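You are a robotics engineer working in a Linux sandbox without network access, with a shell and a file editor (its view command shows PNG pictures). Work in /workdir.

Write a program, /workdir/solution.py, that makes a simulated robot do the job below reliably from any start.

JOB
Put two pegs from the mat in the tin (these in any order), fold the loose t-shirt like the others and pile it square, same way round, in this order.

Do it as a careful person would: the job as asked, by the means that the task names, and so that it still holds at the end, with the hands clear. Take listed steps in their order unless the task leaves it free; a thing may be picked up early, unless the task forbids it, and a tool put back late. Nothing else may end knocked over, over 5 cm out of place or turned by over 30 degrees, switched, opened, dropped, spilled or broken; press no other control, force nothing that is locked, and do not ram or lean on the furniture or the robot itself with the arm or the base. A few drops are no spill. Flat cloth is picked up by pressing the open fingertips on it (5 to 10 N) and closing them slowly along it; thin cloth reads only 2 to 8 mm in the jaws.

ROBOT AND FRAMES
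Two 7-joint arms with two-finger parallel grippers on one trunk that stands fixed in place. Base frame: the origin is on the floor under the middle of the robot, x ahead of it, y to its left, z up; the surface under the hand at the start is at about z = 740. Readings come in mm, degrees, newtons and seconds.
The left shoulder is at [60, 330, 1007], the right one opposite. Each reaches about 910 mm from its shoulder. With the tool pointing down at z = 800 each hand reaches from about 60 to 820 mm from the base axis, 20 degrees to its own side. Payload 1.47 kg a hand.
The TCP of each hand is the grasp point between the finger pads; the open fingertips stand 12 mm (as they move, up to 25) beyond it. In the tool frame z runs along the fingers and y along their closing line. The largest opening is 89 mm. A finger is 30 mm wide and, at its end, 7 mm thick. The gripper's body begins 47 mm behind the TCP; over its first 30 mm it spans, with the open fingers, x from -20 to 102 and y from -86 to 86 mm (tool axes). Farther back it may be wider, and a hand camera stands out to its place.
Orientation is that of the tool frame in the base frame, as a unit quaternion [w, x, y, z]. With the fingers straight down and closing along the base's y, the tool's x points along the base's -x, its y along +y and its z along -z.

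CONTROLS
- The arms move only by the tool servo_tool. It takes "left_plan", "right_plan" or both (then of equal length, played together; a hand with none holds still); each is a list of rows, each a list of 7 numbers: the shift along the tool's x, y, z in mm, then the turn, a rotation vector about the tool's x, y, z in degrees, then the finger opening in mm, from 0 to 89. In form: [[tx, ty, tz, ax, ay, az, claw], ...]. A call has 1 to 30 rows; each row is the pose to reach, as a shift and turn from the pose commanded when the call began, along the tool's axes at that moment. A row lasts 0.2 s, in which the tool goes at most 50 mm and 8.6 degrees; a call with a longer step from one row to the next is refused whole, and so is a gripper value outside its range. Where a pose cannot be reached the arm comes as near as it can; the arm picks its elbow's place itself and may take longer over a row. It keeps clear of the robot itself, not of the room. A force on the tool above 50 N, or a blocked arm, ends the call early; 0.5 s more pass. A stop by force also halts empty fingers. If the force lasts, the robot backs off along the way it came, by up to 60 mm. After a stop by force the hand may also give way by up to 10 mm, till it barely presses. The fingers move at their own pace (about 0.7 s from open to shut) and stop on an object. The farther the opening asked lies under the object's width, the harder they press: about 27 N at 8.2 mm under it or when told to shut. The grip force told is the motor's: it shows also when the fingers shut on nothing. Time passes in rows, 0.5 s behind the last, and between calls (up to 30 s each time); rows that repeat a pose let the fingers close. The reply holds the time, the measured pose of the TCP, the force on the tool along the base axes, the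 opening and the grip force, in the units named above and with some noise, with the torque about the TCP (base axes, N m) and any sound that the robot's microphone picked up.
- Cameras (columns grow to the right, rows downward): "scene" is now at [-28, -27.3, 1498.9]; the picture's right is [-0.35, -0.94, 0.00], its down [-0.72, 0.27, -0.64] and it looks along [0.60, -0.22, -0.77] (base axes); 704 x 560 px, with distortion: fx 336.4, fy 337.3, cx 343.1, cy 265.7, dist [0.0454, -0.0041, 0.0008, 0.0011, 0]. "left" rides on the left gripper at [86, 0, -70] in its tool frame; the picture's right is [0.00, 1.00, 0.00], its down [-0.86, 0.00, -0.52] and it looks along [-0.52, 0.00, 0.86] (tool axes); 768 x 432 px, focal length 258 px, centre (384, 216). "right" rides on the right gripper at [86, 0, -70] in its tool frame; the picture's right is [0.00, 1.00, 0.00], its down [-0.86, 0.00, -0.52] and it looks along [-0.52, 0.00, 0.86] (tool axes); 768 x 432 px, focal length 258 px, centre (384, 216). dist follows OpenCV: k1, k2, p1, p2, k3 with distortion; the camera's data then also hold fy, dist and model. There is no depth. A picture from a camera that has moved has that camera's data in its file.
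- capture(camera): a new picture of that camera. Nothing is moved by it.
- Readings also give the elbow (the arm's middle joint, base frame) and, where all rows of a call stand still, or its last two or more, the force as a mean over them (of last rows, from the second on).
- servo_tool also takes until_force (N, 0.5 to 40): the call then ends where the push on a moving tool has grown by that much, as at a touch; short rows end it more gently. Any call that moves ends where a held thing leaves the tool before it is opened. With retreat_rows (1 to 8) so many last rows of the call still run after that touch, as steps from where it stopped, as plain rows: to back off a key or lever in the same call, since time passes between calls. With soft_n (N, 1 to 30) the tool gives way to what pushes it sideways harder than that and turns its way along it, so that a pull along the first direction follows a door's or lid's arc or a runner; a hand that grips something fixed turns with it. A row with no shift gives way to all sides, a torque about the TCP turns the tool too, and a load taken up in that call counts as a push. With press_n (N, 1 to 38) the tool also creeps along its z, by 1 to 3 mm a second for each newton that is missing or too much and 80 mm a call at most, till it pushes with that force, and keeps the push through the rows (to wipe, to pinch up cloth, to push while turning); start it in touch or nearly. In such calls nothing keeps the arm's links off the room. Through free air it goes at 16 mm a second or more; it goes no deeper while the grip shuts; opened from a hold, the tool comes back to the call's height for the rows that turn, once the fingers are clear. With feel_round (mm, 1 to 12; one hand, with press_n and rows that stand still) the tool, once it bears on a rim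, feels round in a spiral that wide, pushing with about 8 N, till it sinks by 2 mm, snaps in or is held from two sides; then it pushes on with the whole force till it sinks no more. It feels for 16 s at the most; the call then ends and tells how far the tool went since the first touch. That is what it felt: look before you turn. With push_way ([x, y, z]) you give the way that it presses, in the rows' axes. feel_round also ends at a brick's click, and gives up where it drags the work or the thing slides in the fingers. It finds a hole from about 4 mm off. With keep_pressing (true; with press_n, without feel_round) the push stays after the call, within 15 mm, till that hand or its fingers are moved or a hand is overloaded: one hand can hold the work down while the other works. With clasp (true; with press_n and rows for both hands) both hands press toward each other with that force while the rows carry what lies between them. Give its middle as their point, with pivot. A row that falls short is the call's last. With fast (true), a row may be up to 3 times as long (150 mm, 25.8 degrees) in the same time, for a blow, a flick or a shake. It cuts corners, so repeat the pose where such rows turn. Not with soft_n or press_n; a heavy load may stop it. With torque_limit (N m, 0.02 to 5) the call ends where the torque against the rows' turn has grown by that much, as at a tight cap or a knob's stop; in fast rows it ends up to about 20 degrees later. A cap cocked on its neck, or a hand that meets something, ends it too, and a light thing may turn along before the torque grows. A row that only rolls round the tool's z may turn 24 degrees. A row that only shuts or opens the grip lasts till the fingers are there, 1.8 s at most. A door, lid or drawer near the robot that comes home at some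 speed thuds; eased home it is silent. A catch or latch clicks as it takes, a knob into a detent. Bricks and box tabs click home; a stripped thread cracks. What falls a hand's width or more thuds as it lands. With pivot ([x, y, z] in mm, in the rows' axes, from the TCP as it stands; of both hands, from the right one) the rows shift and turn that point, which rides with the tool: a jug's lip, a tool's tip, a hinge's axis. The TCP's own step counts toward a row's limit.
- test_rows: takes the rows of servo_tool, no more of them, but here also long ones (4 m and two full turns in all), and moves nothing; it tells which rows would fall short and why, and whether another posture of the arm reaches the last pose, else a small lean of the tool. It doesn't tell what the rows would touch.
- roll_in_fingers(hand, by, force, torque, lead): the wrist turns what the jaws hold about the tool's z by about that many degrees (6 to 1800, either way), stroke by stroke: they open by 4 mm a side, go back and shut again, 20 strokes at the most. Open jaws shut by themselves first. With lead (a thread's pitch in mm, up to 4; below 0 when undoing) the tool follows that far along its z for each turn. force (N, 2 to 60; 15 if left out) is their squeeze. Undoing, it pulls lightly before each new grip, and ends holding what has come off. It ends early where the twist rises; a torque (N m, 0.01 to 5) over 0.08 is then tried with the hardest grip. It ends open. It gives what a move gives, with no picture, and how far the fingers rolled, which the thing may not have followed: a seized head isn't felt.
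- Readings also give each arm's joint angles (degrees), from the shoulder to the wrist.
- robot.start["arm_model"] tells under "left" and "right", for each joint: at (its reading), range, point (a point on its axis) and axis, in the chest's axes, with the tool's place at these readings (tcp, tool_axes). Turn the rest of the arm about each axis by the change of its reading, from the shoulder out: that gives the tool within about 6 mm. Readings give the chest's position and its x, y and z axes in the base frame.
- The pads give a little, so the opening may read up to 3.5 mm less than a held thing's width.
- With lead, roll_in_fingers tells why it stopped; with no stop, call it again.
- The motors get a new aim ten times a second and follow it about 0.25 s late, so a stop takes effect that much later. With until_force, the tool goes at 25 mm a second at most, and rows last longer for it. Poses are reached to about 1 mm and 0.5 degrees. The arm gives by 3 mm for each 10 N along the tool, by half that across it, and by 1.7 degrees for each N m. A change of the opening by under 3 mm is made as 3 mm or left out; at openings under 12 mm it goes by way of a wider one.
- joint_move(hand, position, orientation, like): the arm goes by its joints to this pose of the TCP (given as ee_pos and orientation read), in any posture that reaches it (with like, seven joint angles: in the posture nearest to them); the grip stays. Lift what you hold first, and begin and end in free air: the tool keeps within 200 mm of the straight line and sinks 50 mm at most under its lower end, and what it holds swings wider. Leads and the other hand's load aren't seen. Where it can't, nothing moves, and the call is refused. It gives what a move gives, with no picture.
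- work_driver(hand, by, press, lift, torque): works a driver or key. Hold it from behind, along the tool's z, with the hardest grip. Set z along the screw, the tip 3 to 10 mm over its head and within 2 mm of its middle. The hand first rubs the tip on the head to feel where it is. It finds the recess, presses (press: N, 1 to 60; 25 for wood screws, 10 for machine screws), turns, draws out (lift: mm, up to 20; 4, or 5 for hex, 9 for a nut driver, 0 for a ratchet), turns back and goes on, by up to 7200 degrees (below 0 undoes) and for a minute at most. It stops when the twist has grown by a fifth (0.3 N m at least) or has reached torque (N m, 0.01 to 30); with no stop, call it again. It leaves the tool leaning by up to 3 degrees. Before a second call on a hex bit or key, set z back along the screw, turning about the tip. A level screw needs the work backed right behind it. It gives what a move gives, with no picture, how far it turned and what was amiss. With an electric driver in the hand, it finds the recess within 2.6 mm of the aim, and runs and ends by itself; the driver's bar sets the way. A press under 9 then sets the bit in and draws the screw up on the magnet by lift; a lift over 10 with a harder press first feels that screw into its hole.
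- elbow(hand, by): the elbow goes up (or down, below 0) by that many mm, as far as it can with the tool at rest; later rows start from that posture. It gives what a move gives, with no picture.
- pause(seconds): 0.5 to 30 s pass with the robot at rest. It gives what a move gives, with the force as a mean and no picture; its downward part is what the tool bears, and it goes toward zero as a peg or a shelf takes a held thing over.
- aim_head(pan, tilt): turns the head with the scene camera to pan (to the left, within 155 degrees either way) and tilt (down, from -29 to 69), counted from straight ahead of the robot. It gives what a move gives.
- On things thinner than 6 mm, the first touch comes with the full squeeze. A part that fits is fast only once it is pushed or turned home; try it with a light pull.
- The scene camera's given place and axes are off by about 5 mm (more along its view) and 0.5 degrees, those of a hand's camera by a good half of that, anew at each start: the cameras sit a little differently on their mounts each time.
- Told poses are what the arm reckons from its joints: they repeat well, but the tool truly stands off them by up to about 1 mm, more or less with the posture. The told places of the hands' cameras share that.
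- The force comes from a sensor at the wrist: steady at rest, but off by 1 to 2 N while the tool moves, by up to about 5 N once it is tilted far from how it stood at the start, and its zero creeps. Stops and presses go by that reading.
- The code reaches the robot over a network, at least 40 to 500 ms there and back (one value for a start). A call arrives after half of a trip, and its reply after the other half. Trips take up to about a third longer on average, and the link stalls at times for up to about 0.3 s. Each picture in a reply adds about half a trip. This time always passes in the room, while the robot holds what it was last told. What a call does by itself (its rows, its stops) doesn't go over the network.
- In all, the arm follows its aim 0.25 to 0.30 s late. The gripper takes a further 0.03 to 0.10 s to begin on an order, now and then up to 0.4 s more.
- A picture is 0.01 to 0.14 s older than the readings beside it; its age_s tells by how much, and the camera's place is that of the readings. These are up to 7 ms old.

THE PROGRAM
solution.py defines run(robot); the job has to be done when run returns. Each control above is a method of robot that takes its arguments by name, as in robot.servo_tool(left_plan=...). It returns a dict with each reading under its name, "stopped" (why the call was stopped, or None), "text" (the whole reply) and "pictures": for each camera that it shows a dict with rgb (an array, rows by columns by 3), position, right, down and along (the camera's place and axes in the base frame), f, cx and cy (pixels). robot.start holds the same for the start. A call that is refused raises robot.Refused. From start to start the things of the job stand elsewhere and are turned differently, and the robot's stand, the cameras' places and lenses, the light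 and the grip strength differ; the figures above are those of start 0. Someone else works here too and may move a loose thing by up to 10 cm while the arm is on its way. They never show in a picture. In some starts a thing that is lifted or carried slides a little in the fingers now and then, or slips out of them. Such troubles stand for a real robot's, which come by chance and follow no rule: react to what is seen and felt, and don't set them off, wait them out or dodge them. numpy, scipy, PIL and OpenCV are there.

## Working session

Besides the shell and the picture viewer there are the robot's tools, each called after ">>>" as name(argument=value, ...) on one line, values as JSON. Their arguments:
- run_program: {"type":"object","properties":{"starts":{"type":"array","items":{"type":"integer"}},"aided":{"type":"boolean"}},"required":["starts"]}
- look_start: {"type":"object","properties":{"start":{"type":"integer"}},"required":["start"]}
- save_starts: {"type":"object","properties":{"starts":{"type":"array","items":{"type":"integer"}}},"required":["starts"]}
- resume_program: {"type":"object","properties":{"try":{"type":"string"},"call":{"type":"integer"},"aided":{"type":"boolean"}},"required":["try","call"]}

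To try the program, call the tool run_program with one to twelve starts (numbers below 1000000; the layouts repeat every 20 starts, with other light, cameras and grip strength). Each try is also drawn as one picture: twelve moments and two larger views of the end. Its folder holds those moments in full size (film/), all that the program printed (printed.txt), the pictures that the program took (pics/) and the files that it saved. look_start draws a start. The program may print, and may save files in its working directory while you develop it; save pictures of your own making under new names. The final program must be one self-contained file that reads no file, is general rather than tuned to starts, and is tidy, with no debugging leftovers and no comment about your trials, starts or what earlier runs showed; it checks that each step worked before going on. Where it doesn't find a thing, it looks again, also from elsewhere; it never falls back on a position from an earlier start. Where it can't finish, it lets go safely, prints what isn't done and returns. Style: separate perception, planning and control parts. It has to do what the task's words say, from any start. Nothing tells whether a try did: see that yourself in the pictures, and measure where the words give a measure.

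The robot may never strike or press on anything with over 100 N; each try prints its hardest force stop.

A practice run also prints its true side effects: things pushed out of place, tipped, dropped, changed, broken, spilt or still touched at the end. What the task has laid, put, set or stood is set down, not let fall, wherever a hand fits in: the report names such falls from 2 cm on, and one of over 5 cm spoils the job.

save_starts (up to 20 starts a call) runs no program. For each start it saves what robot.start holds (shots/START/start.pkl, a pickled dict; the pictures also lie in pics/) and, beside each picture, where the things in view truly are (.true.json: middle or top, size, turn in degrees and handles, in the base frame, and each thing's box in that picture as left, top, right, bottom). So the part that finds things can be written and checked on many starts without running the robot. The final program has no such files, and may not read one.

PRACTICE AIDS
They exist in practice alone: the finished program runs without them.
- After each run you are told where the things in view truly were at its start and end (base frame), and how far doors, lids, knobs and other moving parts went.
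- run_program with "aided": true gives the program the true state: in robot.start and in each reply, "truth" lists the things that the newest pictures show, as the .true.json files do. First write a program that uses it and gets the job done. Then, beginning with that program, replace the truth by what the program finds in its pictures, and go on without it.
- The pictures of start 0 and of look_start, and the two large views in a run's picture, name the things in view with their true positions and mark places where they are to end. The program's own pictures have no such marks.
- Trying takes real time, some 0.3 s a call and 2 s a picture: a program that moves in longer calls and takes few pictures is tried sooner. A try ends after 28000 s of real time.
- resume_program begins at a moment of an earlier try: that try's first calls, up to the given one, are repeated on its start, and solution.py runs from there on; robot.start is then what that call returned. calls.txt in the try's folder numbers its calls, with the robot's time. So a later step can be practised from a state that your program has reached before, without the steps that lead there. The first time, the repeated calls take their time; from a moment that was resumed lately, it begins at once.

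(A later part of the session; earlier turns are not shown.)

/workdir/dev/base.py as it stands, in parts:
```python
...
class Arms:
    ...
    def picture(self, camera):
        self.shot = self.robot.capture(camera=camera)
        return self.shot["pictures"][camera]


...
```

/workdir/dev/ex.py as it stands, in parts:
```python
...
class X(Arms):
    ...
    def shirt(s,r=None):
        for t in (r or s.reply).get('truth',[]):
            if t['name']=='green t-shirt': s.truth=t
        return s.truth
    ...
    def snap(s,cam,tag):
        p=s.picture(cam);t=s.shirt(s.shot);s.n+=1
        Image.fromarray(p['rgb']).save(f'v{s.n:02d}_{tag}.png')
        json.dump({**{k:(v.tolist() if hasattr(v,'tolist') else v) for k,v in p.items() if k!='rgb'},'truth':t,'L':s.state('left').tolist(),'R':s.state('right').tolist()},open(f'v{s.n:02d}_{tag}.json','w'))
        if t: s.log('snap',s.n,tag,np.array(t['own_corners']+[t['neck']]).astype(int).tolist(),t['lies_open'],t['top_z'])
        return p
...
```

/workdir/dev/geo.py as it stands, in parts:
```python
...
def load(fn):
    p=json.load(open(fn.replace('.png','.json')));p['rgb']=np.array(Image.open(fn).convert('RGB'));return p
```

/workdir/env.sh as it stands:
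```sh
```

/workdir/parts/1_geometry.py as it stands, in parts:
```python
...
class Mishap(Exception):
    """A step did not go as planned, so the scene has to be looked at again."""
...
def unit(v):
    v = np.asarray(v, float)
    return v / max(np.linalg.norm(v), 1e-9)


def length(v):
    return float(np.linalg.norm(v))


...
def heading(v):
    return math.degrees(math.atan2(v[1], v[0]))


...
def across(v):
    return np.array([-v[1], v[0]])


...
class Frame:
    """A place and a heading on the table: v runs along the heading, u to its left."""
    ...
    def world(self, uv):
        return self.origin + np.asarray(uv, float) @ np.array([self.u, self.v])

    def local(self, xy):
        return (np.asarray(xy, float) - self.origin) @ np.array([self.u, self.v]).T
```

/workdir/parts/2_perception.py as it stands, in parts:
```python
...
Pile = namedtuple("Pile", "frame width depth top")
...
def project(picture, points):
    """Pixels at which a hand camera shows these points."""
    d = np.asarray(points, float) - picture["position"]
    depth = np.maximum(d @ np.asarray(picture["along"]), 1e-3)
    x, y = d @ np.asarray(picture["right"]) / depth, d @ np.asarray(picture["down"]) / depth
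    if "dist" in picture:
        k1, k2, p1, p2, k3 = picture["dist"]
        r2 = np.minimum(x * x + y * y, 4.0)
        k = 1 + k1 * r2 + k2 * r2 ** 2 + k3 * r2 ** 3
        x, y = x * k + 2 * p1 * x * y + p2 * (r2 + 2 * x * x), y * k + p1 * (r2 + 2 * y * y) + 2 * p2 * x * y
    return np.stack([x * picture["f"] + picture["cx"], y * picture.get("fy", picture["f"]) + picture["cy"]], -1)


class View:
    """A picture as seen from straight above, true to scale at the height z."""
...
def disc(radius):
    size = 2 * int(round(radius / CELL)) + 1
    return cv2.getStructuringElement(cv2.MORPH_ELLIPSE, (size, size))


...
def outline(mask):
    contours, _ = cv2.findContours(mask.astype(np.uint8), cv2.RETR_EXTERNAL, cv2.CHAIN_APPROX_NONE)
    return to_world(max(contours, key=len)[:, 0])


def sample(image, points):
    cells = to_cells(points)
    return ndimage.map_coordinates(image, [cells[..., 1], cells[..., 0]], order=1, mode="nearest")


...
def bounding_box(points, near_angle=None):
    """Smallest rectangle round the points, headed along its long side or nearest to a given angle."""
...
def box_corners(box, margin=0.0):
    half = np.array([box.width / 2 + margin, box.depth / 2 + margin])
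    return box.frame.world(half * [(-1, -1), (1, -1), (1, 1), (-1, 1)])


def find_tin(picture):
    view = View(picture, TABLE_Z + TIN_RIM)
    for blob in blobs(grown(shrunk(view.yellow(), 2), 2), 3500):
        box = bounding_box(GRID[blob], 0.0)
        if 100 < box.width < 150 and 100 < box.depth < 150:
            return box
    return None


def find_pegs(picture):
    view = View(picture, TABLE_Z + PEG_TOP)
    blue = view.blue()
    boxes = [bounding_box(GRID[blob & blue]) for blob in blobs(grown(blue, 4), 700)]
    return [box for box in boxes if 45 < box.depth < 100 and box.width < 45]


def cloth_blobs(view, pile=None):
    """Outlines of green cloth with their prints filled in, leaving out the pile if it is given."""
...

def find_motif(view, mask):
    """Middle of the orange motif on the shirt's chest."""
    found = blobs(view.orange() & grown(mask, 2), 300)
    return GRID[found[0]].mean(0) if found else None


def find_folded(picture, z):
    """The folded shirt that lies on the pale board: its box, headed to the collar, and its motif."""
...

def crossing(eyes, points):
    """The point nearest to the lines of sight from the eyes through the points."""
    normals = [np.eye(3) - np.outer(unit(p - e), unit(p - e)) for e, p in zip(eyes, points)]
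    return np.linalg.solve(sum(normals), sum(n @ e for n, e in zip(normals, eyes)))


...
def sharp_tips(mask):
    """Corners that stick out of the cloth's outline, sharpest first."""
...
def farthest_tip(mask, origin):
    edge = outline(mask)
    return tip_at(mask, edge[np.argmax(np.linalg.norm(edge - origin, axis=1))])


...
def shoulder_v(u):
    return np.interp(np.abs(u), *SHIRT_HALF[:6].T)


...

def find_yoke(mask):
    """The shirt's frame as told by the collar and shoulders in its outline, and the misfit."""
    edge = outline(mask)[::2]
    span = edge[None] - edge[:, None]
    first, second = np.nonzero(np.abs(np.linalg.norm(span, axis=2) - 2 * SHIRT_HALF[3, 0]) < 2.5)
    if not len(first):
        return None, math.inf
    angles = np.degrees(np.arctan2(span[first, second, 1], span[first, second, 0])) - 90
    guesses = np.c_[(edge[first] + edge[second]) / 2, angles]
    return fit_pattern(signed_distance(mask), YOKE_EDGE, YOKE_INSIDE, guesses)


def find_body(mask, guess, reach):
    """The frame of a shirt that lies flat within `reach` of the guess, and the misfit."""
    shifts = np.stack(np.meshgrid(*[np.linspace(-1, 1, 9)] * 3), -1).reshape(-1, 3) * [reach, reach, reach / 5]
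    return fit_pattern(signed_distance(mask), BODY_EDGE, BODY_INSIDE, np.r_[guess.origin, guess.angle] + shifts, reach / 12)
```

View /workdir/pics/t.jpg

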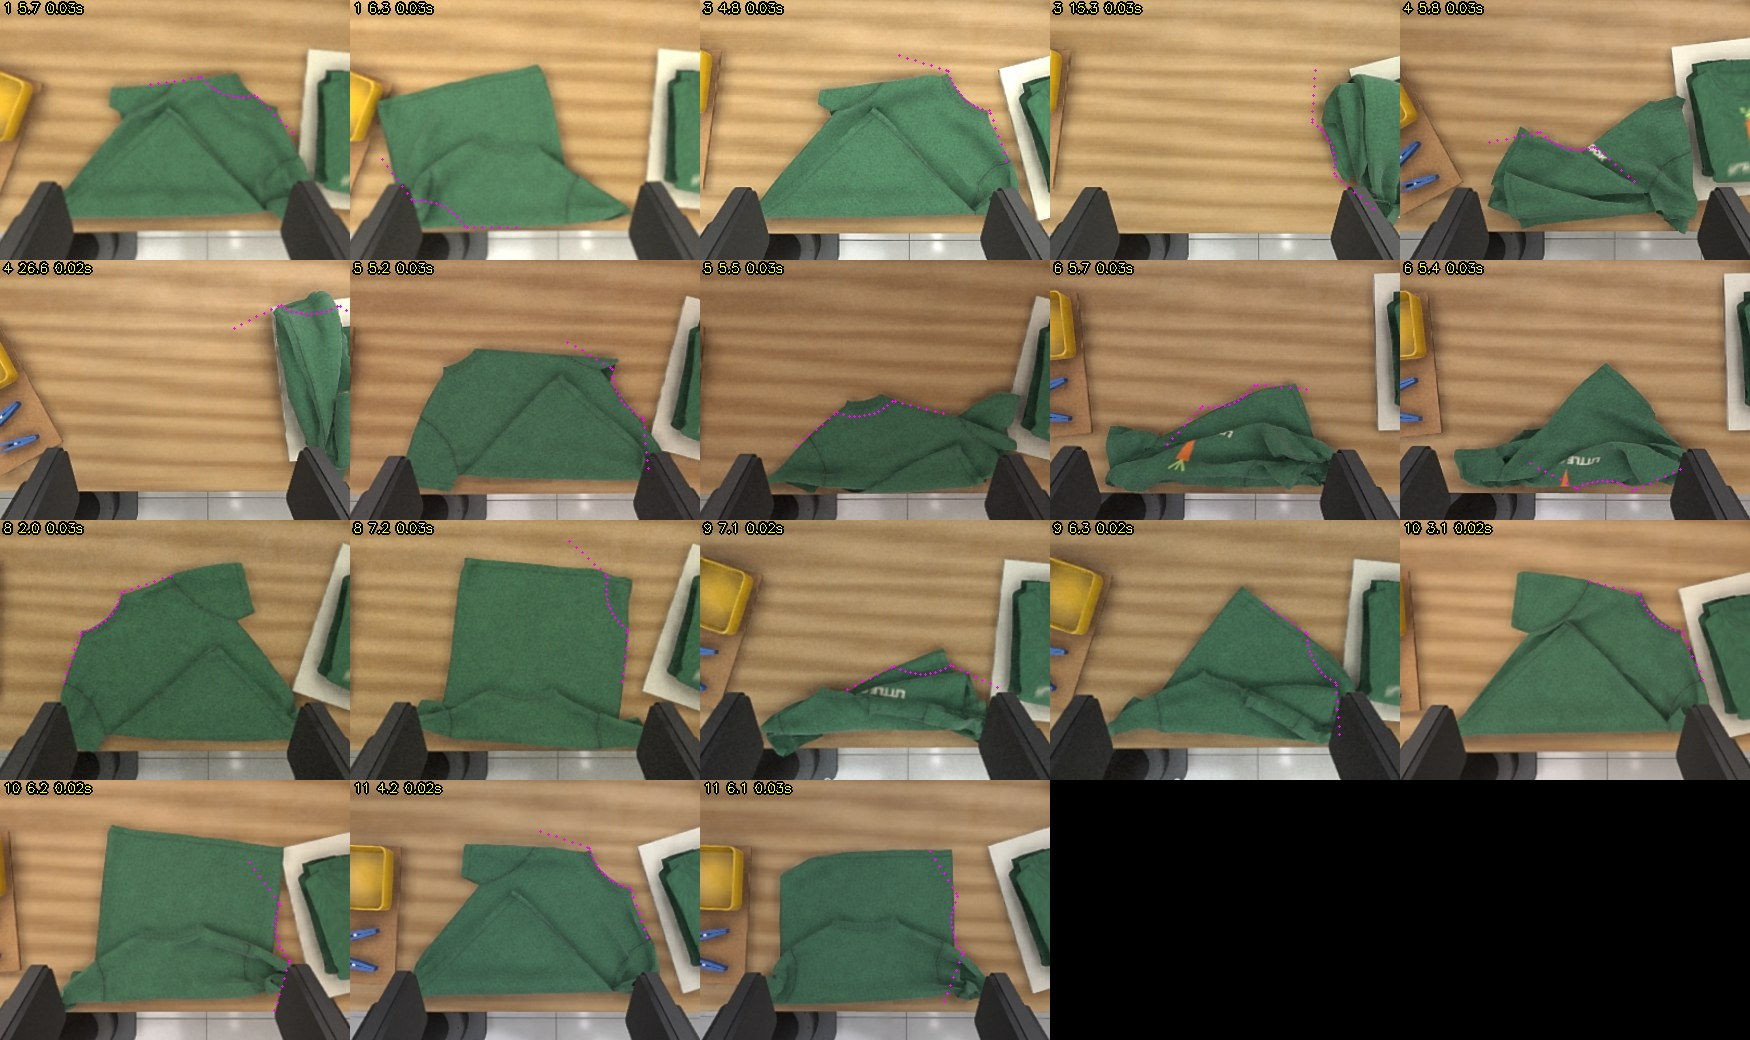

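```bash
. /workdir/env.sh; cat > tmp/t2.py <<'E'
import sys,glob,json,time
exec(open('/workdir/parts/1_geometry.py').read()+open('/workdir/parts/2_perception.py').read())
from geo import load
for s in range(12):
    p=load(f'runs/005_start{s}/v01_heap.png')
    f=find_folded(p,785);pile=Pile(*f[0],790)
    v=View(p,744);mask=cloth_blobs(v,pile)[0];edge=outline(mask);S=np.array(p['truth']['own_corners'][2][:2]);o=[]
    for R in ((10,),(14,),(18,),(24,),(14,24)):
        fill=sum(sample(cv2.filter2D(mask.astype(np.float32), -1, disc(r) / disc(r).sum()), edge) for r in R)/len(R)
        near=np.linalg.norm(edge-S,axis=1)<25
        o.append(f'{fill[near].min():.2f}/{fill[~near].min():.2f}')
    print(s,o)
E
python3 tmp/t2.py; for s in 0 1 2 3 5 10 11 12 16 17 19 4; do echo $s; grep -h -E "^up" runs/004_start$s/printed.txt | cut -c1-220; done
```

```text
0 ['0.40/0.33', '0.36/0.30', '0.34/0.30', '0.33/0.31', '0.35/0.30']
1 ['0.40/0.37', '0.36/0.34', '0.33/0.33', '0.33/0.32', '0.34/0.33']
2 ['0.39/0.36', '0.36/0.35', '0.34/0.34', '0.33/0.32', '0.35/0.34']
3 ['0.39/0.35', '0.36/0.32', '0.34/0.32', '0.33/0.32', '0.34/0.32']
4 ['0.36/0.34', '0.33/0.31', '0.32/0.30', '0.32/0.29', '0.32/0.30']
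5 ['0.40/0.33', '0.35/0.31', '0.33/0.32', '0.32/0.31', '0.33/0.31']
6 ['0.39/0.36', '0.35/0.32', '0.33/0.31', '0.32/0.30', '0.33/0.31']
7 ['0.38/0.33', '0.34/0.29', '0.32/0.29', '0.32/0.29', '0.33/0.29']
8 ['0.42/0.33', '0.37/0.30', '0.35/0.30', '0.34/0.29', '0.35/0.30']
9 ['0.39/0.35', '0.36/0.31', '0.34/0.31', '0.34/0.31', '0.35/0.31']
10 ['0.39/0.36', '0.35/0.33', '0.33/0.32', '0.32/0.31', '0.33/0.32']
11 ['0.39/0.35', '0.36/0.31', '0.33/0.31', '0.33/0.31', '0.35/0.31']
0
up 11 9.0 [526.4, -447.4, 893.3] 0.0 [0.1, 0.0, 0.3] None ([[443.0, -360.0, 742.0], [519.0, -342.0, 741.0], [541.0, -463.0, 741.0], [463.0, -292.0, 743.0]], [615.0, -418.0, 741.0], 0.17)
1
up 12 9.4 [403.5, -346.3, 1309.4] 0.0 [0.2, 0.0, -0.1] None ([[444.0, -360.0, 742.0], [519.0, -342.0, 741.0], [541.0, -463.0, 741.0], [463.0, -292.0, 743.0]], [615.0, -418.0, 741.0], 0.17)
2
up 110 14.1 [402.2, -350.2, 1328.0] 8.0 [0.3, 0.0, -0.9] None ([[387.0, -352.0, 1259.0], [406.0, -406.0, 1067.0], [478.0, -373.0, 989.0], [358.0, -360.0, 1120.0]], [444.0, -350.0, 1073.0], 0.12)
3
up 8 7.4 [473.8, -372.3, 962.5] 0.0 [0.0, 0.1, 0.0] None ([[443.0, -360.0, 742.0], [519.0, -342.0, 741.0], [541.0, -463.0, 741.0], [463.0, -292.0, 743.0]], [615.0, -418.0, 741.0], 0.17)
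5
up 85 11.9 [401.8, -347.8, 1326.9] 3.2 [0.1, 0.0, -0.7] None ([[376.0, -271.0, 813.0], [448.0, -306.0, 974.0], [377.0, -370.0, 1299.0], [454.0, -321.0, 822.0]], [324.0, -318.0, 1047.0], 0.1)
10
up 111 13.6 [402.1, -348.1, 1327.5] 3.6 [-0.2, -0.4, -0.5] None ([[337.0, -340.0, 1017.0], [385.0, -439.0, 868.0], [431.0, -402.0, 897.0], [395.0, -339.0, 1263.0]], [410.0, -319.0, 1102.0], 0.11)
11
up 145 18.1 [399.7, -347.4, 1327.6] 3.2 [-0.3, 0.7, -0.5] None ([[388.0, -325.0, 1102.0], [446.0, -415.0, 1002.0], [447.0, -350.0, 945.0], [338.0, -352.0, 1110.0]], [384.0, -355.0, 1046.0], 0.11)
12
up 98 16.6 [398.6, -350.8, 1330.3] 3.3 [0.3, -0.3, -1.1] None ([[366.0, -394.0, 1034.0], [395.0, -328.0, 1073.0], [415.0, -321.0, 1046.0], [330.0, -328.0, 1029.0]], [484.0, -317.0, 1109.0], 0.12)
16
up 97 13.8 [403.6, -347.8, 1327.3] 7.6 [-0.2, 0.1, -0.7] None ([[366.0, -335.0, 1155.0], [386.0, -321.0, 1205.0], [402.0, -345.0, 1308.0], [318.0, -247.0, 946.0]], [366.0, -340.0, 1076.0], 0.12)
17
up 12 10.2 [402.7, -346.8, 1310.5] 0.0 [0.0, -0.1, 0.1] None ([[444.0, -360.0, 742.0], [519.0, -342.0, 741.0], [541.0, -463.0, 741.0], [463.0, -292.0, 743.0]], [615.0, -418.0, 741.0], 0.17)
19
up 121 14.2 [400.4, -349.6, 1327.2] 8.0 [-0.2, 0.1, -0.8] None ([[401.0, -351.0, 1300.0], [392.0, -414.0, 1082.0], [506.0, -331.0, 998.0], [358.0, -387.0, 1143.0]], [443.0, -367.0, 1085.0], 0.1)
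4
up 9 9.6 [456.1, -397.6, 995.1] 0.0 [0.0, 0.0, 0.1] None ([[587.0, -390.0, 742.0], [511.0, -408.0, 741.0], [489.0, -287.0, 741.0], [567.0, -458.0, 743.0]], [415.0, -332.0, 741.0], 0.17)
```

```bash
. /workdir/env.sh; cat > parts/3_planning.py <<'E'
# ------------------------------------------------------------------ planning

TOOL_DOWN = np.diag([1.0, -1.0, -1.0])
WRIST_REACH = 622.0
FOLD_HALF = 104.0
SHOULDER_U = 105.0
COLLAR_U = 88.0

Grip = namedtuple("Grip", "spot inward opening")


def lean_matrix(lean):
    return Rotation.from_rotvec([lean[1], -lean[0], 0.0], degrees=True).as_matrix()


def finger_axis(lean):
    return lean_matrix(lean) @ [0.0, 0.0, -1.0]


def tool_matrix(yaw, lean):
    """The tool's axes when it is turned by `yaw` and its fingers then lean along the vector `lean`."""
    return lean_matrix(lean) @ Rotation.from_euler("z", yaw, degrees=True).as_matrix() @ TOOL_DOWN


def tip_length(opening):
    """How far the fingertips stand beyond the TCP."""
    return 25.0 - 13.0 * ((opening + 10.0) ** 2 - 100.0) / 9701.0


def wrist_distance(hand, point, lean):
    along = finger_axis(lean)
    d = point - 247.0 * along - SHOULDER[hand]
    axial = d @ along
    return math.hypot(length(d - axial * along) - 76.0, axial)


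def reach_lean(hand, point):
    """The least outward lean with which the hand gets to the point."""
    out = unit((point - SHOULDER[hand])[:2])
    leans = [angle * out for angle in range(0, 91, 3)]
    for lean in leans:
        if wrist_distance(hand, point, lean) <= WRIST_REACH:
            return lean
    return min(leans, key=lambda lean: wrist_distance(hand, point, lean))


def natural_yaw(hand, point):
    return heading(np.asarray(point[:2]) - SHOULDER[hand][:2])


def jaw_yaw(hand, point, closing, prefer=None):
    """A yaw within the wrist's range at which the jaws close along the heading `closing`."""
    middle = natural_yaw(hand, point)
    first = middle + wrap(closing + 90.0 - middle, 180.0)
    options = [yaw for yaw in (first - 180, first, first + 180) if abs(yaw - middle) < 135]
    return min(options, key=lambda yaw: abs(yaw - (middle if prefer is None else prefer)))


def pinch_posture(hand, grip):
    """Closing direction and lean that put both fingertips on the table at the grip; None if out of reach."""
    point = at(grip.spot, TABLE_Z + 25)
    options = []
    for turn in range(-90, 90, 10):
        inward = way(heading(grip.inward) + turn)
        side = across(inward) * math.copysign(1, across(inward) @ (point - SHOULDER[hand])[:2])
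        for angle in range(0, 43, 3):
            if wrist_distance(hand, point, angle * side) <= WRIST_REACH:
                options.append((angle + 0.5 * abs(turn), turn, inward, angle * side))
                break
    return min(options, key=lambda option: option[:2])[2:] if options else None


def tip_grip(tip, inset, opening):
    """A grip that gathers a corner of the cloth from its sides."""
    point, inward = tip
    return Grip(point + inset * inward, across(inward), opening)


def edge_grip(mask, point, inward, opening, margin=3.0):
    """A grip just inside the cloth's edge where the line through the point crosses it."""
    line = point + np.arange(-40.0, 60.0)[:, None] * inward
    edge = line[np.argmax(sample(mask.astype(np.float32), line) > 0.5)]
    return Grip(edge + (opening / 2 + margin) * inward, inward, opening)


def shoulder_grips(mask, frame, u, opening=30.0, slant=20.0):
    """A grip on each shoulder; the left hand gets the one that is more to the left."""
    grips = [edge_grip(mask, frame.world((s * u, shoulder_v(u))), way(frame.angle - s * slant), opening) for s in (1, -1)]
    return dict(zip(HANDS, sorted(grips, key=lambda grip: -grip.spot[1])))


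def tow_for_reach(mask, grip, holder, tin):
    """The shift by which the left hand, holding at `holder`, best brings the grip within its easy reach."""
    cloth = GRID[mask][::7]
    pull = heading(holder - cloth.mean(0))
    options = []
    for shift in [distance * way(pull + turn) for distance in range(0, 261, 20) for turn in (0, 8, 16)]:
        lean = length(reach_lean("left", at(grip.spot + shift, TABLE_Z + 25)))
        on_tin = tin is not None and (np.abs(tin.frame.local(cloth + shift)).max(1) < tin.width / 2 + 5).any()
        overhang = np.mean(cloth[:, 0] + shift[0] < TABLE_NEAR)
        options.append((max(lean, 15) + 0.02 * length(shift) + 30 * on_tin + 100 * overhang, tuple(shift)))
    return np.array(min(options)[1])


def lay_line(tin, pile):
    """The y along which the spread shirt keeps clear of both the tin and the pile."""
    from_tin = box_corners(tin)[:, 1].min() - 235 if tin is not None else math.inf
    from_pile = box_corners(pile)[:, 1].max() + 270
    return float(np.clip(min(from_tin, (from_tin + from_pile) / 2), -400, -320))


def next_flap(mask, frame):
    """The next sleeve or hem corner to fold in, as a grip and its distance from the fold line."""
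    u, v = frame.local(GRID[mask]).T
    for side in (1, -1):
        for part in (v < 270, v >= 270):
            out = part & (side * u > FOLD_HALF + 18)
            if out.sum() * CELL ** 2 < 250:
                continue
            if part[np.argmax(v)]:
                level = np.percentile(v[out], 99) - 24
            else:
                level = np.median(v[out & (side * u > (side * u[out]).max() - 35)])
            edge = (side * u[out & (np.abs(v - level) < 8)]).max(initial=0)
            if edge > FOLD_HALF + 42:
                grip = Grip(frame.world((side * (edge - 15), level)), -side * frame.u, 26.0)
                return grip, edge - 28 - FOLD_HALF
    return None


E
cat > parts/4_control.py <<'E'
# ------------------------------------------------------------------- control

class Arms:
    """Moves the hands through poses given as place, yaw, lean and opening."""

    def __init__(self, robot):
        self.robot = robot
        self.reply = robot.start
        self.claw = {hand: self.gap(hand) for hand in HANDS}

    def position(self, hand):
        return np.array(self.reply[hand + "_ee_pos"], float)

    def matrix(self, hand):
        w, x, y, z = self.reply[hand + "_orientation"]
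        return Rotation.from_quat([x, y, z, w]).as_matrix()

    def fingertips(self, hand):
        return self.position(hand) + self.matrix(hand)[:, 2] * tip_length(self.gap(hand))

    def gap(self, hand):
        return self.reply[hand + "_finger_gap"]

    def holds(self, hand):
        return self.claw[hand] == 0 and self.gap(hand) > 1.0

    def state(self, hand):
        """x, y, z, yaw, lean along x, lean along y and opening."""
        m = self.matrix(hand)
        lean = unit(m[:2, 2]) * math.degrees(math.acos(np.clip(-m[2, 2], -1, 1)))
        yaw = heading((lean_matrix(lean).T @ m)[:, 0])
        rough = natural_yaw(hand, self.position(hand)) + SIDE[hand] * self.reply[hand + "_joint angles"][6]
        return np.r_[self.position(hand), rough + wrap(yaw - rough), lean, self.claw[hand]]

    def yaw(self, hand):
        return self.state(hand)[3]

    def picture(self, camera):
        return self.robot.capture(camera=camera)["pictures"][camera]

    def move(self, *legs, **options):
        """Goes through legs, each a dict of the hands' goals and maybe its least number of "rows"."""
        hands = [hand for hand in HANDS if any(hand in leg for leg in legs)]
        scale = 3.0 if options.get("fast") else 1.0
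        now = {hand: self.state(hand) for hand in hands}
        path = []
        for leg in legs:
            goal = {hand: self._goal(hand, now[hand], **leg.get(hand, {})) for hand in hands}
            count = leg.get("rows", 1)
            for change in (goal[hand] - now[hand] for hand in hands):
                turn = abs(change[3]) + length(change[4:6])
                count = max(count, math.ceil(length(change[:3]) / (49.0 * scale)), math.ceil(turn / (8.4 * scale)))
            path += [{hand: now[hand] + (goal[hand] - now[hand]) * (i + 1) / count for hand in hands} for i in range(count)]
            now = goal
        for first in range(0, len(path), 28):
            part = path[first:first + 28]
            plans = {hand + "_plan": self._rows(hand, [states[hand] for states in part]) for hand in hands}
            self.reply = self.robot.servo_tool(**plans, **options)
            self.claw.update({hand: part[-1][hand][6] for hand in hands})
            stopped = self.reply["stopped"]
            if stopped and "until_force" in options and "left the tool" not in stopped:
                return
            if stopped or "out of reach" in self.reply["text"]:
                raise Mishap(stopped or "a pose was out of reach")

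    @staticmethod
    def _goal(hand, state, tcp=None, tips=None, yaw=None, lean=None, claw=None):
        """A place is that of the TCP or of the fingertips; with no lean given the hand leans as little as it can."""
        goal = state.copy()
        if yaw is not None:
            goal[3] = yaw
        if claw is not None:
            goal[6] = claw
        if lean is not None:
            goal[4:6] = lean
        if tcp is not None:
            goal[:3] = tcp
            if lean is None:
                goal[4:6] = reach_lean(hand, goal[:3])
        if tips is not None:
            for _ in range(2):
                goal[:3] = tips - finger_axis(goal[4:6]) * tip_length(goal[6])
                if lean is None:
                    goal[4:6] = reach_lean(hand, goal[:3])
            goal[:3] = tips - finger_axis(goal[4:6]) * tip_length(goal[6])
        return goal

    def _rows(self, hand, states):
        origin, axes = self.position(hand), self.matrix(hand)
        rows = []
        for s in states:
            turn = Rotation.from_matrix(axes.T @ tool_matrix(s[3], s[4:6])).as_rotvec(degrees=True)
            rows.append([float(v) for v in (*(axes.T @ (s[:3] - origin)), *turn, np.clip(s[6], 0, 89))])
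        return rows

    def swing_to(self, hand, tcp, yaw, lean):
        """Goes by the joints into the posture with the elbow up and the wrist in mid range."""
        out = natural_yaw(hand, tcp)
        like = [-SIDE[hand] * out, 0, 0, 100, 0, 70, SIDE[hand] * (yaw - out)]
        x, y, z, w = Rotation.from_matrix(tool_matrix(yaw, lean)).as_quat()
        self.reply = self.robot.joint_move(hand=hand, position=[float(v) for v in tcp],
                                           orientation=[float(v) for v in (w, x, y, z)], like=[float(v) for v in like])

    def shifted(self, hand, shift, **goal):
        """The goal that shifts a hand and keeps its lean."""
        return dict(tcp=self.position(hand) + shift, lean=self.state(hand)[4:6], **goal)

    def pinch(self, grips, surface=TABLE_Z, prefer=None, anchored=True):
        """Presses the open fingertips on the cloth and closes them; if anchored, the inner finger stays put."""
        over, down, slide = {}, {}, {}
        for hand, grip in grips.items():
            posture = pinch_posture(hand, grip)
            if posture is None:
                raise Mishap("the cloth is out of the %s hand's reach" % hand)
            inward, lean = posture
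            tilt = math.radians(length(lean))
            tips = at(grip.spot + unit(lean) * min(8.0, length(lean)), surface + 8 + 15 * math.sin(tilt))
            yaw = jaw_yaw(hand, tips, heading(inward), (prefer or {}).get(hand))
            over[hand] = dict(tips=tips + [0, 0, 70], yaw=yaw, lean=lean, claw=grip.opening)
            down[hand] = dict(tips=tips, lean=lean)
            slide[hand] = at(inward, 0) * (grip.opening / 2 if anchored else 1.5)
        self.move(over, {"rows": 1}, fast=True)
        self.move(down, {"rows": 1})
        for hand, grip in grips.items():
            closing = [{hand: self.shifted(hand, slide[hand] * share, claw=claw)}
                       for share, claw in ((0.25, grip.opening * 0.75), (0.5, max(grip.opening * 0.5, 12)), (1.0, 0))]
            closing[-1]["rows"] = 1
            downward = [float(v) for v in self.matrix(hand).T @ [0, 0, -1.0]]
            self.move({"rows": 3}, *closing, {"rows": 1}, press_n=7, push_way=downward)
            if not self.holds(hand):
                raise Mishap("the %s hand caught no cloth" % hand)

    def let_go(self, hands, opening=28.0):
        """Opens the fingers and draws them back and up."""
        self.move({hand: dict(claw=opening) for hand in hands},
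                  {hand: self.shifted(hand, -30 * self.matrix(hand)[:, 2]) for hand in hands},
                  {hand: self.shifted(hand, -50 * self.matrix(hand)[:, 2] + [0, 0, 25]) for hand in hands})


E
cat > parts/5_job.py <<'E'
# ----------------------------------------------------------------------- job

LOOK_DOWN = (31.0, 0.0)
OVERVIEW = dict(tcp=(380.0, -400.0, 1200.0), yaw=0.0, lean=LOOK_DOWN, claw=89.0)
PARKED = dict(tcp=(400.0, 90.0, 1000.0), yaw=-45.0, lean=(0.0, 0.0), claw=89.0)
TWIST, SWING, ARCH, SWEEP, CARRY = 0.0, True, 90.0, 0.0, "fold"


def from_above(xy, height):
    """The goal at which a hand's camera looks straight down on a place from that height."""
    return dict(tcp=at(np.asarray(xy) - (38.0, 0.0), TABLE_Z + height - 104.0), yaw=0.0, lean=LOOK_DOWN, claw=89.0)


class Job:
    def __init__(self, robot):
        self.arms = Arms(robot)
        self.tin = None
        self.pile = None

    def get_ready(self):
        self.arms.swing_to("left", PARKED["tcp"], PARKED["yaw"], PARKED["lean"])
        self.arms.swing_to("right", OVERVIEW["tcp"], OVERVIEW["yaw"], OVERVIEW["lean"])

    def look_from(self, hand, goal, **others):
        goals = {hand: goal, **others}
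        low = {h: self.arms.shifted(h, (0, 0, 880 - self.arms.position(h)[2])) for h in goals if self.arms.position(h)[2] < 840}
        self.arms.move(low, goals, fast=True) if low else self.arms.move(goals, fast=True)
        self.arms.move({h: {} for h in goals})
        return self.arms.picture(hand)

    # ---- pegs

    def sort_pegs(self, picture):
        """The pegs in the tin and those outside it."""
        self.tin = find_tin(picture) or self.tin
        inside, outside = [], []
        for peg in find_pegs(picture) if self.tin else []:
            (inside if np.abs(self.tin.frame.local(peg.frame.origin)).max() < 55 else outside).append(peg)
        return inside, outside

    def put_pegs(self):
        stations = [((470, -30), 400), ((600, -150), 420), ((450, 100), 420), ((450, -200), 420)]
        station = 0
        for _ in range(14):
            try:
                inside, outside = self.sort_pegs(self.look_from("left", from_above(*stations[station % len(stations)])))
                if len(inside) >= 2:
                    return True
                if not outside:
                    station += 1
                    continue
                self.take_peg(min(outside, key=lambda peg: peg.frame.origin[0]))
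                self.lay_peg([self.tin.frame.local(peg.frame.origin) for peg in inside])
            except Mishap as mishap:
                print("Trying a peg again:", mishap)
                self.arms.move({"left": self.arms.shifted("left", (0, 0, 0), claw=40)},
                               {"left": self.arms.shifted("left", (0, 0, 60))})
        return False

    def take_peg(self, peg):
        arms = self.arms
        for _ in range(5):
            yaw = jaw_yaw("left", peg.frame.origin, peg.frame.angle + 90)
            arms.move({"left": dict(tcp=at(peg.frame.origin, TABLE_Z + 105), yaw=yaw, claw=89)}, fast=True)
            arms.move({"left": {}})
            _, outside = self.sort_pegs(arms.picture("left"))
            if not outside:
                raise Mishap("the peg is not where it was")
            aim = peg.frame
            peg = min(outside, key=lambda seen: length(seen.frame.origin - aim.origin))
            if length(peg.frame.origin - aim.origin) < 15 and abs(wrap(peg.frame.angle - aim.angle, 180)) < 15:
                break
        yaw = jaw_yaw("left", peg.frame.origin, peg.frame.angle + 90, arms.yaw("left"))
        arms.move({"left": dict(tips=at(peg.frame.origin, TABLE_Z + 60), yaw=yaw, claw=38), "rows": 3},
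                  {"left": dict(tips=at(peg.frame.origin, TABLE_Z + 30)), "rows": 2})
        arms.move({"left": dict(tips=at(peg.frame.origin, TABLE_Z - 3)), "rows": 7}, until_force=4)
        if arms.fingertips("left")[2] > TABLE_Z + 15:
            raise Mishap("a finger came down on something")
        arms.move({"left": arms.shifted("left", (0, 0, 4))}, {"left": dict(claw=0)})
        if not 11 < arms.gap("left") < 26:
            raise Mishap("the peg is not in the fingers")

    def lay_peg(self, taken):
        """Carries the peg low over the rim and sets it down beside those at the places `taken`."""
        arms = self.arms
        height = TABLE_Z + TIN_RIM + 12
        arms.move({"left": dict(tips=at(arms.position("left"), height)), "rows": 2})
        for _ in range(4):
            tin = self.tin.frame
            lengthwise = jaw_yaw("left", tin.origin, tin.angle, arms.yaw("left"))
            spots = [(0.0, 19.0), (0.0, -19.0)]
            spot = tin.world(max(spots, key=lambda s: min((length(np.subtract(s, t)) for t in taken), default=0)))
            arms.move({"left": dict(tips=at(spot, height), yaw=lengthwise), "rows": 4}, {"rows": 1})
            self.tin = find_tin(arms.picture("left")) or self.tin
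            if length(self.tin.frame.origin - tin.origin) < 12:
                break
        arms.move({"left": dict(tips=at(spot, TABLE_Z + 4)), "rows": 11}, until_force=3)
        arms.move({"left": arms.shifted("left", (0, 0, 1), claw=32), "rows": 2}, {"rows": 1},
                  {"left": arms.shifted("left", (0, 0, 75))})

    # ---- looking at the cloth

    def find_pile(self):
        """Measures the pile from two sides, which also gives its height."""
        guess = TABLE_Z + 45
        for goal in (OVERVIEW, from_above((500, -650), 520), from_above((500, -150), 520)):
            first = self.look_from("right", goal, left=PARKED)
            self.tin = self.tin or find_tin(first)
            seen = find_folded(first, guess)
            if seen is None:
                continue
            second = self.look_from("right", from_above(seen[0].frame.origin, 370))
            close = find_folded(second, guess)
            if close is not None:
                top = crossing([np.asarray(p["position"]) for p in (first, second)], [seen[1], close[1]])[2]
                self.pile = Pile(*close[0], float(np.clip(top, TABLE_Z + 15, TABLE_Z + 120)))
                return True
        return False

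    def look_at_shirt(self, z=TABLE_Z + 4, park=True):
        for goal in (OVERVIEW, from_above((550, -650), 560), from_above((550, -150), 560)):
            view = View(self.look_from("right", goal, **({"left": PARKED} if park else {})), z)
            found = cloth_blobs(view, self.pile)
            if found:
                return view, found[0]
        raise Mishap("the shirt is not in sight")

    # ---- spreading

    @staticmethod
    def shoulders_to_take(view, mask):
        """Grips on the shoulders if they lie so that laying the shirt toward the robot puts it face down."""
        frame, error = find_yoke(mask)
        if error > 4.5:
            return None
        motif = find_motif(view, mask)
        face_up = motif is not None and length(frame.local(motif) - (0, PRINT_V)) < 45
        return shoulder_grips(mask, frame, SHOULDER_U) if face_up == (frame.v[0] < 0) else None

    def spread_by_corners(self, grip):
        """Hangs the shirt by one corner, takes its lowest one too and lays it out; returns where that one lies."""
        arms = self.arms
        arms.pinch({"right": grip}, anchored=False)
        arms.move({"right": dict(tips=at(grip.spot, TABLE_Z + 140))},
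                  {"right": dict(tcp=(420, -260, 1312), yaw=jaw_yaw("right", (420, -260), 0, arms.yaw("right")))})
        arms.move({"right": dict(tcp=(440, -270, 1280)), "rows": 2},
                  {"right": dict(tcp=(470, -560, 1020)), "left": dict(tcp=(430, -170, 960), yaw=-60, lean=25 * way(-60), claw=89)})
        found = cloth_blobs(View(arms.picture("left"), TABLE_Z + 4), self.pile)
        if not found or not (found[0] & (GRID[..., 1] > -480)).any():
            raise Mishap("the hanging end did not come to lie on the table")
        tip = farthest_tip(found[0] & (GRID[..., 1] > -480), arms.position("right")[:2])
        arms.pinch({"left": tip_grip(tip, 17, 34)}, anchored=False)

        def pair(x, z, span, y=-390.0):
            return {hand: dict(tips=np.array([x, y + SIDE[hand] * span / 2, z])) for hand in HANDS}

        span = length(arms.fingertips("left") - arms.fingertips("right"))
        arms.move({"left": dict(tips=arms.fingertips("left") + (0, 30, 200))}, pair(480, 1130, span))
        arms.move({**pair(480, 1130, 580), "rows": 16}, until_force=2)
        span = length(arms.fingertips("left") - arms.fingertips("right")) - 15
        arms.move({**pair(480, 1130, span), "rows": 1}, {**pair(660, 1110, span), "rows": 6}, {**pair(630, 1000, span), "rows": 3},
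                  pair(390, 785, span), {**pair(325, 755, span), "rows": 2})
        arms.let_go(["right"])
        view, mask = self.look_at_shirt(park=False)
        grips = self.shoulders_to_take(view, mask)
        if grips:
            shift = tow_for_reach(mask, grips["left"], arms.fingertips("left")[:2], self.tin)
            arms.move({"left": arms.shifted("left", at(shift, 0)), "rows": 1 + int(length(shift) / 30)})
        corner = arms.fingertips("left")[:2]
        arms.let_go(["left"])
        return corner

    def lay_by_shoulders(self, grips):
        """Lifts the shirt by its shoulders and lays it with the hem away; returns where it should then lie."""
        arms = self.arms
        line = lay_line(self.tin, self.pile)
        arms.pinch(grips, prefer={"left": -60.0, "right": -110.0})
        span = length(arms.fingertips("left") - arms.fingertips("right"))

        def pair(x, z, twist=None, rows=1):
            goals = {hand: dict(tips=np.array([x, line + SIDE[hand] * span / 2, z])) for hand in HANDS}
            if twist is not None:
                for hand in HANDS:
                    goals[hand]["yaw"] = -90.0 + SIDE[hand] * (20.0 - twist)
            return {**goals, "rows": rows}

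        arms.move({hand: dict(tips=arms.fingertips(hand) + (-20, 0, 150)) for hand in HANDS}, pair(430, 1200, TWIST, 10))
        arms.move(pair(430, 1200, rows=4))
        if SWING:
            arms.move(pair(530, 1200), pair(620, 1190), pair(640, 1140), pair(615, 1050), pair(560, 960), pair(480, 875),
                      pair(410, 812), pair(360, 775), pair(335, 758), {"rows": 1}, fast=True)
        else:
            arms.move(pair(660, 1190, rows=8), pair(640, 1120, rows=2), pair(390, 815), pair(300, 758, rows=3))
        collar = np.array([arms.fingertips("left")[0] - shoulder_v(SHOULDER_U) - 32, line])
        arms.let_go(HANDS)
        return Frame(collar, 0.0)

    def spread(self):
        """Gets the shirt to lie flat and face down with its collar toward the robot."""
        corner = expected = None
        for _ in range(8):
            try:
                view, mask = self.look_at_shirt()
                if expected is not None:
                    frame, error = find_body(mask, expected, 60)
                    if error < 5 and find_motif(view, mask) is None:
                        return frame, mask
                    expected = None
                grips = self.shoulders_to_take(view, mask)
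                if grips and all(pinch_posture(hand, grips[hand]) for hand in HANDS):
                    expected, corner = self.lay_by_shoulders(grips), None
                elif corner is None:
                    corner = self.spread_by_corners(self.first_grip(mask))
                else:
                    corner = self.spread_by_corners(tip_grip(min(sharp_tips(mask), key=lambda tip: length(tip[0] - corner)), 17, 34))
            except Mishap as mishap:
                print("Spreading the shirt again:", mishap)
                corner = expected = None
                self.put_cloth_down()
        return None

    def first_grip(self, mask):
        return tip_grip(sharp_tips(mask)[0], 10, 26)

    def put_cloth_down(self):
        """Lowers whatever cloth is still held onto the free middle of the table and opens the hands."""
        arms = self.arms
        holding = [hand for hand in HANDS if arms.holds(hand)]
        for hand in holding[1:] + [hand for hand in HANDS if hand not in holding]:
            arms.move({hand: dict(claw=40)}, {hand: dict(tcp=arms.position(hand) + (0, 40 * SIDE[hand], 60))})
        for hand in holding[:1]:
            height = arms.fingertips(hand)[2]
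            if height > TABLE_Z + 60:
                arms.move({hand: dict(tips=np.array([470, -330, height]))}, {hand: dict(tips=np.array([420, -340 + 90 * SIDE[hand], TABLE_Z + 60]))})
            arms.let_go([hand])

    # ---- folding

    def fold_in(self, grip, reach):
        """Turns a flap over the fold line that lies `reach` inside the inner finger."""
        arms = self.arms
        arms.pinch({"right": grip})
        start = grip.spot + grip.inward * grip.opening / 2

        def over(share, z, lean):
            place = at(start + grip.inward * 2 * reach * share, TABLE_Z + z)
            return {"right": dict(tips=place, lean=reach_lean("right", place + (0, 0, 25)) - grip.inward * lean), "rows": 2}

        arms.move(over(0.15, 10 + 0.45 * reach, 0), over(0.5, 12 + 0.7 * reach, 10), over(0.85, 18 + 0.3 * reach, 25), over(1.0, 20, 35))
        arms.let_go(["right"], 22)

    def fold_sides(self, frame, mask):
        for _ in range(7):
            flap = next_flap(mask, frame)
            if flap is None:
                break
            self.fold_in(*flap)
            _, mask = self.look_at_shirt()
            frame, _ = find_body(mask, frame, 16)
        return frame, mask

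    def fold_in_half(self, frame, mask):
        arms = self.arms
        u, v = frame.local(GRID[mask]).T
        lower = v > 260
        middle = (np.percentile(u[lower], 1) + np.percentile(u[lower], 99)) / 2
        frame = Frame(frame.world((middle, 0)), frame.angle)
        hem = np.percentile(v[np.abs(u - middle) < 60], 99.5)
        grips = shoulder_grips(mask, frame, COLLAR_U, 30.0, 0.0)
        arms.pinch(grips, prefer={"left": -90.0, "right": -90.0})
        held = {hand: frame.local(arms.fingertips(hand)[:2]) for hand in HANDS}
        start = np.mean([held[hand][1] for hand in HANDS])
        end = hem - start
        tow = float(np.clip(frame.world((0, end))[0] - 580, 0, 160))

        def pair(v, z, rows=1):
            return {**{hand: dict(tips=at(frame.world((held[hand][0], v - tow)), TABLE_Z + z)) for hand in HANDS}, "rows": rows}

        arms.move(pair(start + tow - 10, 15), pair(start, 25, 5))
        arms.move(pair(start + ARCH * 0.7, ARCH, 3), pair((start + end) / 2, ARCH + 10, 3), pair(end - ARCH * 0.7, ARCH, 3), pair(end, 26, 3))
        if SWEEP:
            arms.move({hand: dict(claw=24) for hand in HANDS}, pair(end + SWEEP, 26, 3))
        arms.let_go(HANDS)
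        return Frame(frame.world((0, hem * 0.75 - tow)), frame.angle)

    def carry(self, expected):
        arms = self.arms
        _, mask = self.look_at_shirt(TABLE_Z + 12)
        view = View(self.look_from("right", from_above(GRID[mask].mean(0), 340)), TABLE_Z + 12)
        mask = cloth_blobs(view, self.pile)[0]
        pack = bounding_box(GRID[mask], expected.angle)
        inward = {"fold": pack.frame.v, "collar": -pack.frame.v, "side": pack.frame.u}[CARRY]
        size = pack.width if CARRY == "side" else pack.depth
        grip = edge_grip(mask, pack.frame.origin - inward * size / 2, inward, 44.0, 22.0 if CARRY == "collar" else 2.0)
        arms.pinch({"right": grip}, surface=TABLE_Z + 12)
        held = pack.frame.local(arms.fingertips("right")[:2])
        into = pack.frame.local(pack.frame.origin + inward)
        rest = size / 2 - held @ into
        yaw = arms.yaw("right") + wrap(self.pile.frame.angle - pack.frame.angle)

        def over(frame, along, z, rows, **goal):
            return {"right": dict(tips=at(frame.world(held + into * along), z), **goal), "rows": rows}

        top, pile = self.pile.top, self.pile.frame
        if CARRY == "side":
            arms.move(over(pack.frame, 20, top + 70, 4), over(pile, 200, top + 90, 6, yaw=yaw))
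            arms.move(over(pile, 60, top + 60, 5), over(pile, 0, top + 12, 4))
        else:
            arms.move(over(pack.frame, rest * 0.5, TABLE_Z + rest * 0.8, 6), over(pack.frame, rest * 0.7, top + rest + 40, 4))
            arms.move(over(pile, rest + 15, top + rest + 30, 14, yaw=yaw), {"rows": 2})
            arms.move(over(pile, rest - 20, top + rest - 25, 2), over(pile, rest * 0.25, top + rest * 0.33, 7), over(pile, 0, top + 12, 4))
        arms.let_go(["right"], 44)
        self.look_from("right", from_above(pile.origin, 400))

    def run(self):
        self.get_ready()
        if not self.put_pegs():
            print("Not done: the pegs are not both in the tin.")
        self.find_pile()
        flat = self.spread()
        if flat:
            self.carry(self.fold_in_half(*self.fold_sides(*flat)))


def run(robot):
    Job(robot).run()
E
cat > dev/build.sh <<'E'
cat /workdir/parts/[1-5]_*.py > /workdir/dev/core.py
E
cat > dev/spy.py <<'E'
"""dev wrapper: logs calls, saves pictures with truth"""
import os,sys,time,json,traceback,builtins
import numpy as np
from PIL import Image
class Spy:
    def __init__(s,robot,core,scene=True,limit=4000):
        s.r=robot;s.start=robot.start;s.Refused=robot.Refused;s.core=core;s.t0=time.time();s.f=open('log.txt','a',buffering=1)
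        s.n=0;s.calls=0;s.last=robot.start;s.truth=None;s.things={};s.scene=scene;s.limit=limit;s.see(robot.start)
        d=os.getcwd();s.id=int(d.split('start')[-1].split('_')[0]) if 'start' in d else 0
        core.print=lambda *a:s.log('PRINT',*a)
    def see(s,r):
        for t in r.get('truth') or []:
            if t['name']=='green t-shirt': s.truth=t
        s.all=r.get('truth')
    def log(s,*a): print(f'[{time.time()-s.t0:.0f}|{s.last["time"]}|c{s.calls}]',*a,file=s.f)
    def where(s):
        st=[f for f in traceback.extract_stack() if f.filename.endswith('core.py')]
        names=[f.name for f in st if f.name not in('move','picture','run','look_from')]
        return '.'.join(names[-2:])
    def brief(s,r,hands):
        o=[]
        for h in hands:
            o.append(f"{h[0]} {np.round(r[h+'_ee_pos']).astype(int).tolist()} gap {r[h+'_finger_gap']} F {r[h+'_ft_force']} q {[round(q) for q in r[h+'_joint angles']]};".replace(', ',','))
        return o+[(r['stopped'] or '')[:90]]+[l[:170] for l in r['text'].split('\n') if 'reach' in l or 'sound' in l or 'heard' in l]
    def servo_tool(s,**k):
        if time.time()-s.t0>s.limit: raise TimeoutError
        r=s.last=s.r.servo_tool(**k);s.calls+=1;s.see(r);hs=[h for h in('left','right') if h+'_plan' in k]
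        s.log(s.where(),len(k[hs[0]+'_plan']),*[a for a in k if 'plan' not in a and a!='push_way'],*s.brief(r,hs))
        if s.scene and 'peg' not in s.where() and 'press_n' not in k and any(k[h+'_plan'][-1][6]==0 for h in hs): s.capture(camera='scene')
        return r
    def joint_move(s,**k):
        r=s.last=s.r.joint_move(**k);s.calls+=1;s.log('joint',*s.brief(r,[k['hand']]));return r
    def capture(s,camera):
        r=s.r.capture(camera=camera);s.calls+=1;s.see(r);s.n+=1;p=r['pictures'][camera];tag=s.where().split('.')
        tag=tag[-1] if tag[-1] not in('look_at_shirt','let_go','pinch') else tag[0]
        name=f'{camera[0]}{s.n:03d}_{tag}'
        Image.fromarray(p['rgb']).save(name+'.png',compress_level=1)
        json.dump({**{k:(v.tolist() if hasattr(v,'tolist') else v) for k,v in p.items() if k!='rgb'},'truth':s.truth,'all':s.all,'call':s.calls},open(name+'.json','w'))
        t=s.truth
        if camera!='scene': s.log('  pic',name,*([np.array(t['own_corners']+[t['neck']]).astype(int).tolist(),t['lies_open'],t['top_z']] if t else []))
        return r
    def __getattr__(s,n): return getattr(s.r,n)
    def watch(s,*names):
        def show(v):
            if isinstance(v,s.core.Frame): return f'F({v.origin[0]:.0f},{v.origin[1]:.0f},{v.angle:.1f})'
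            if isinstance(v,np.ndarray): return 'mask' if v.size>9 else str(v.round(1).tolist())
            if isinstance(v,dict): return '{'+','.join(f'{a}:{show(b)}' for a,b in v.items())+'}'
            if isinstance(v,(tuple,list)): return '('+','.join(show(a) for a in v)+')'
            return f'{v:.1f}' if isinstance(v,(float,np.floating)) else str(v)
        s.show=show
        for n in names:
            def wrap(f,n=n):
                def g(*a,**k):
                    v=f(*a,**k);s.log('  =',n,show(v));return v
                return g
            if hasattr(s.core,n): setattr(s.core,n,wrap(getattr(s.core,n)))
def main(robot,fn,**k):
    sys.path.insert(0,'/workdir/dev')
    import core
    spy=Spy(robot,core,**k)
    spy.watch('find_tin','find_pegs','find_folded','find_yoke','find_body','next_flap','shoulder_grips','tow_for_reach','lay_line','find_motif','crossing','measure_pack','strip_of')
    try: fn(spy,core)
    except BaseException: spy.log(traceback.format_exc());print(traceback.format_exc()[-200:])
    spy.log('END')
E
cat > solution.py <<'E'
import sys
def exp(spy,core):
    import numpy as np
    job=core.Job(spy);job.get_ready();spy.log('pegs',job.put_pegs());job.find_pile();spy.log(spy.show(job.pile))
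    a=job.arms
    for hand,y in (('right',-420),):
        for x in (330,280,240,200,160):
            try: a.move({hand:dict(tcp=(x,y,800 if x<300 else 900),yaw=-90,lean=(0,0))})
            except core.Mishap as m: spy.log('mishap',m)
def run(robot):
    sys.path.insert(0,'/workdir/dev')
    import spy
    spy.main(robot,exp)
E
sh dev/build.sh; python3 -c "import core"
```

```text
(no output)
```

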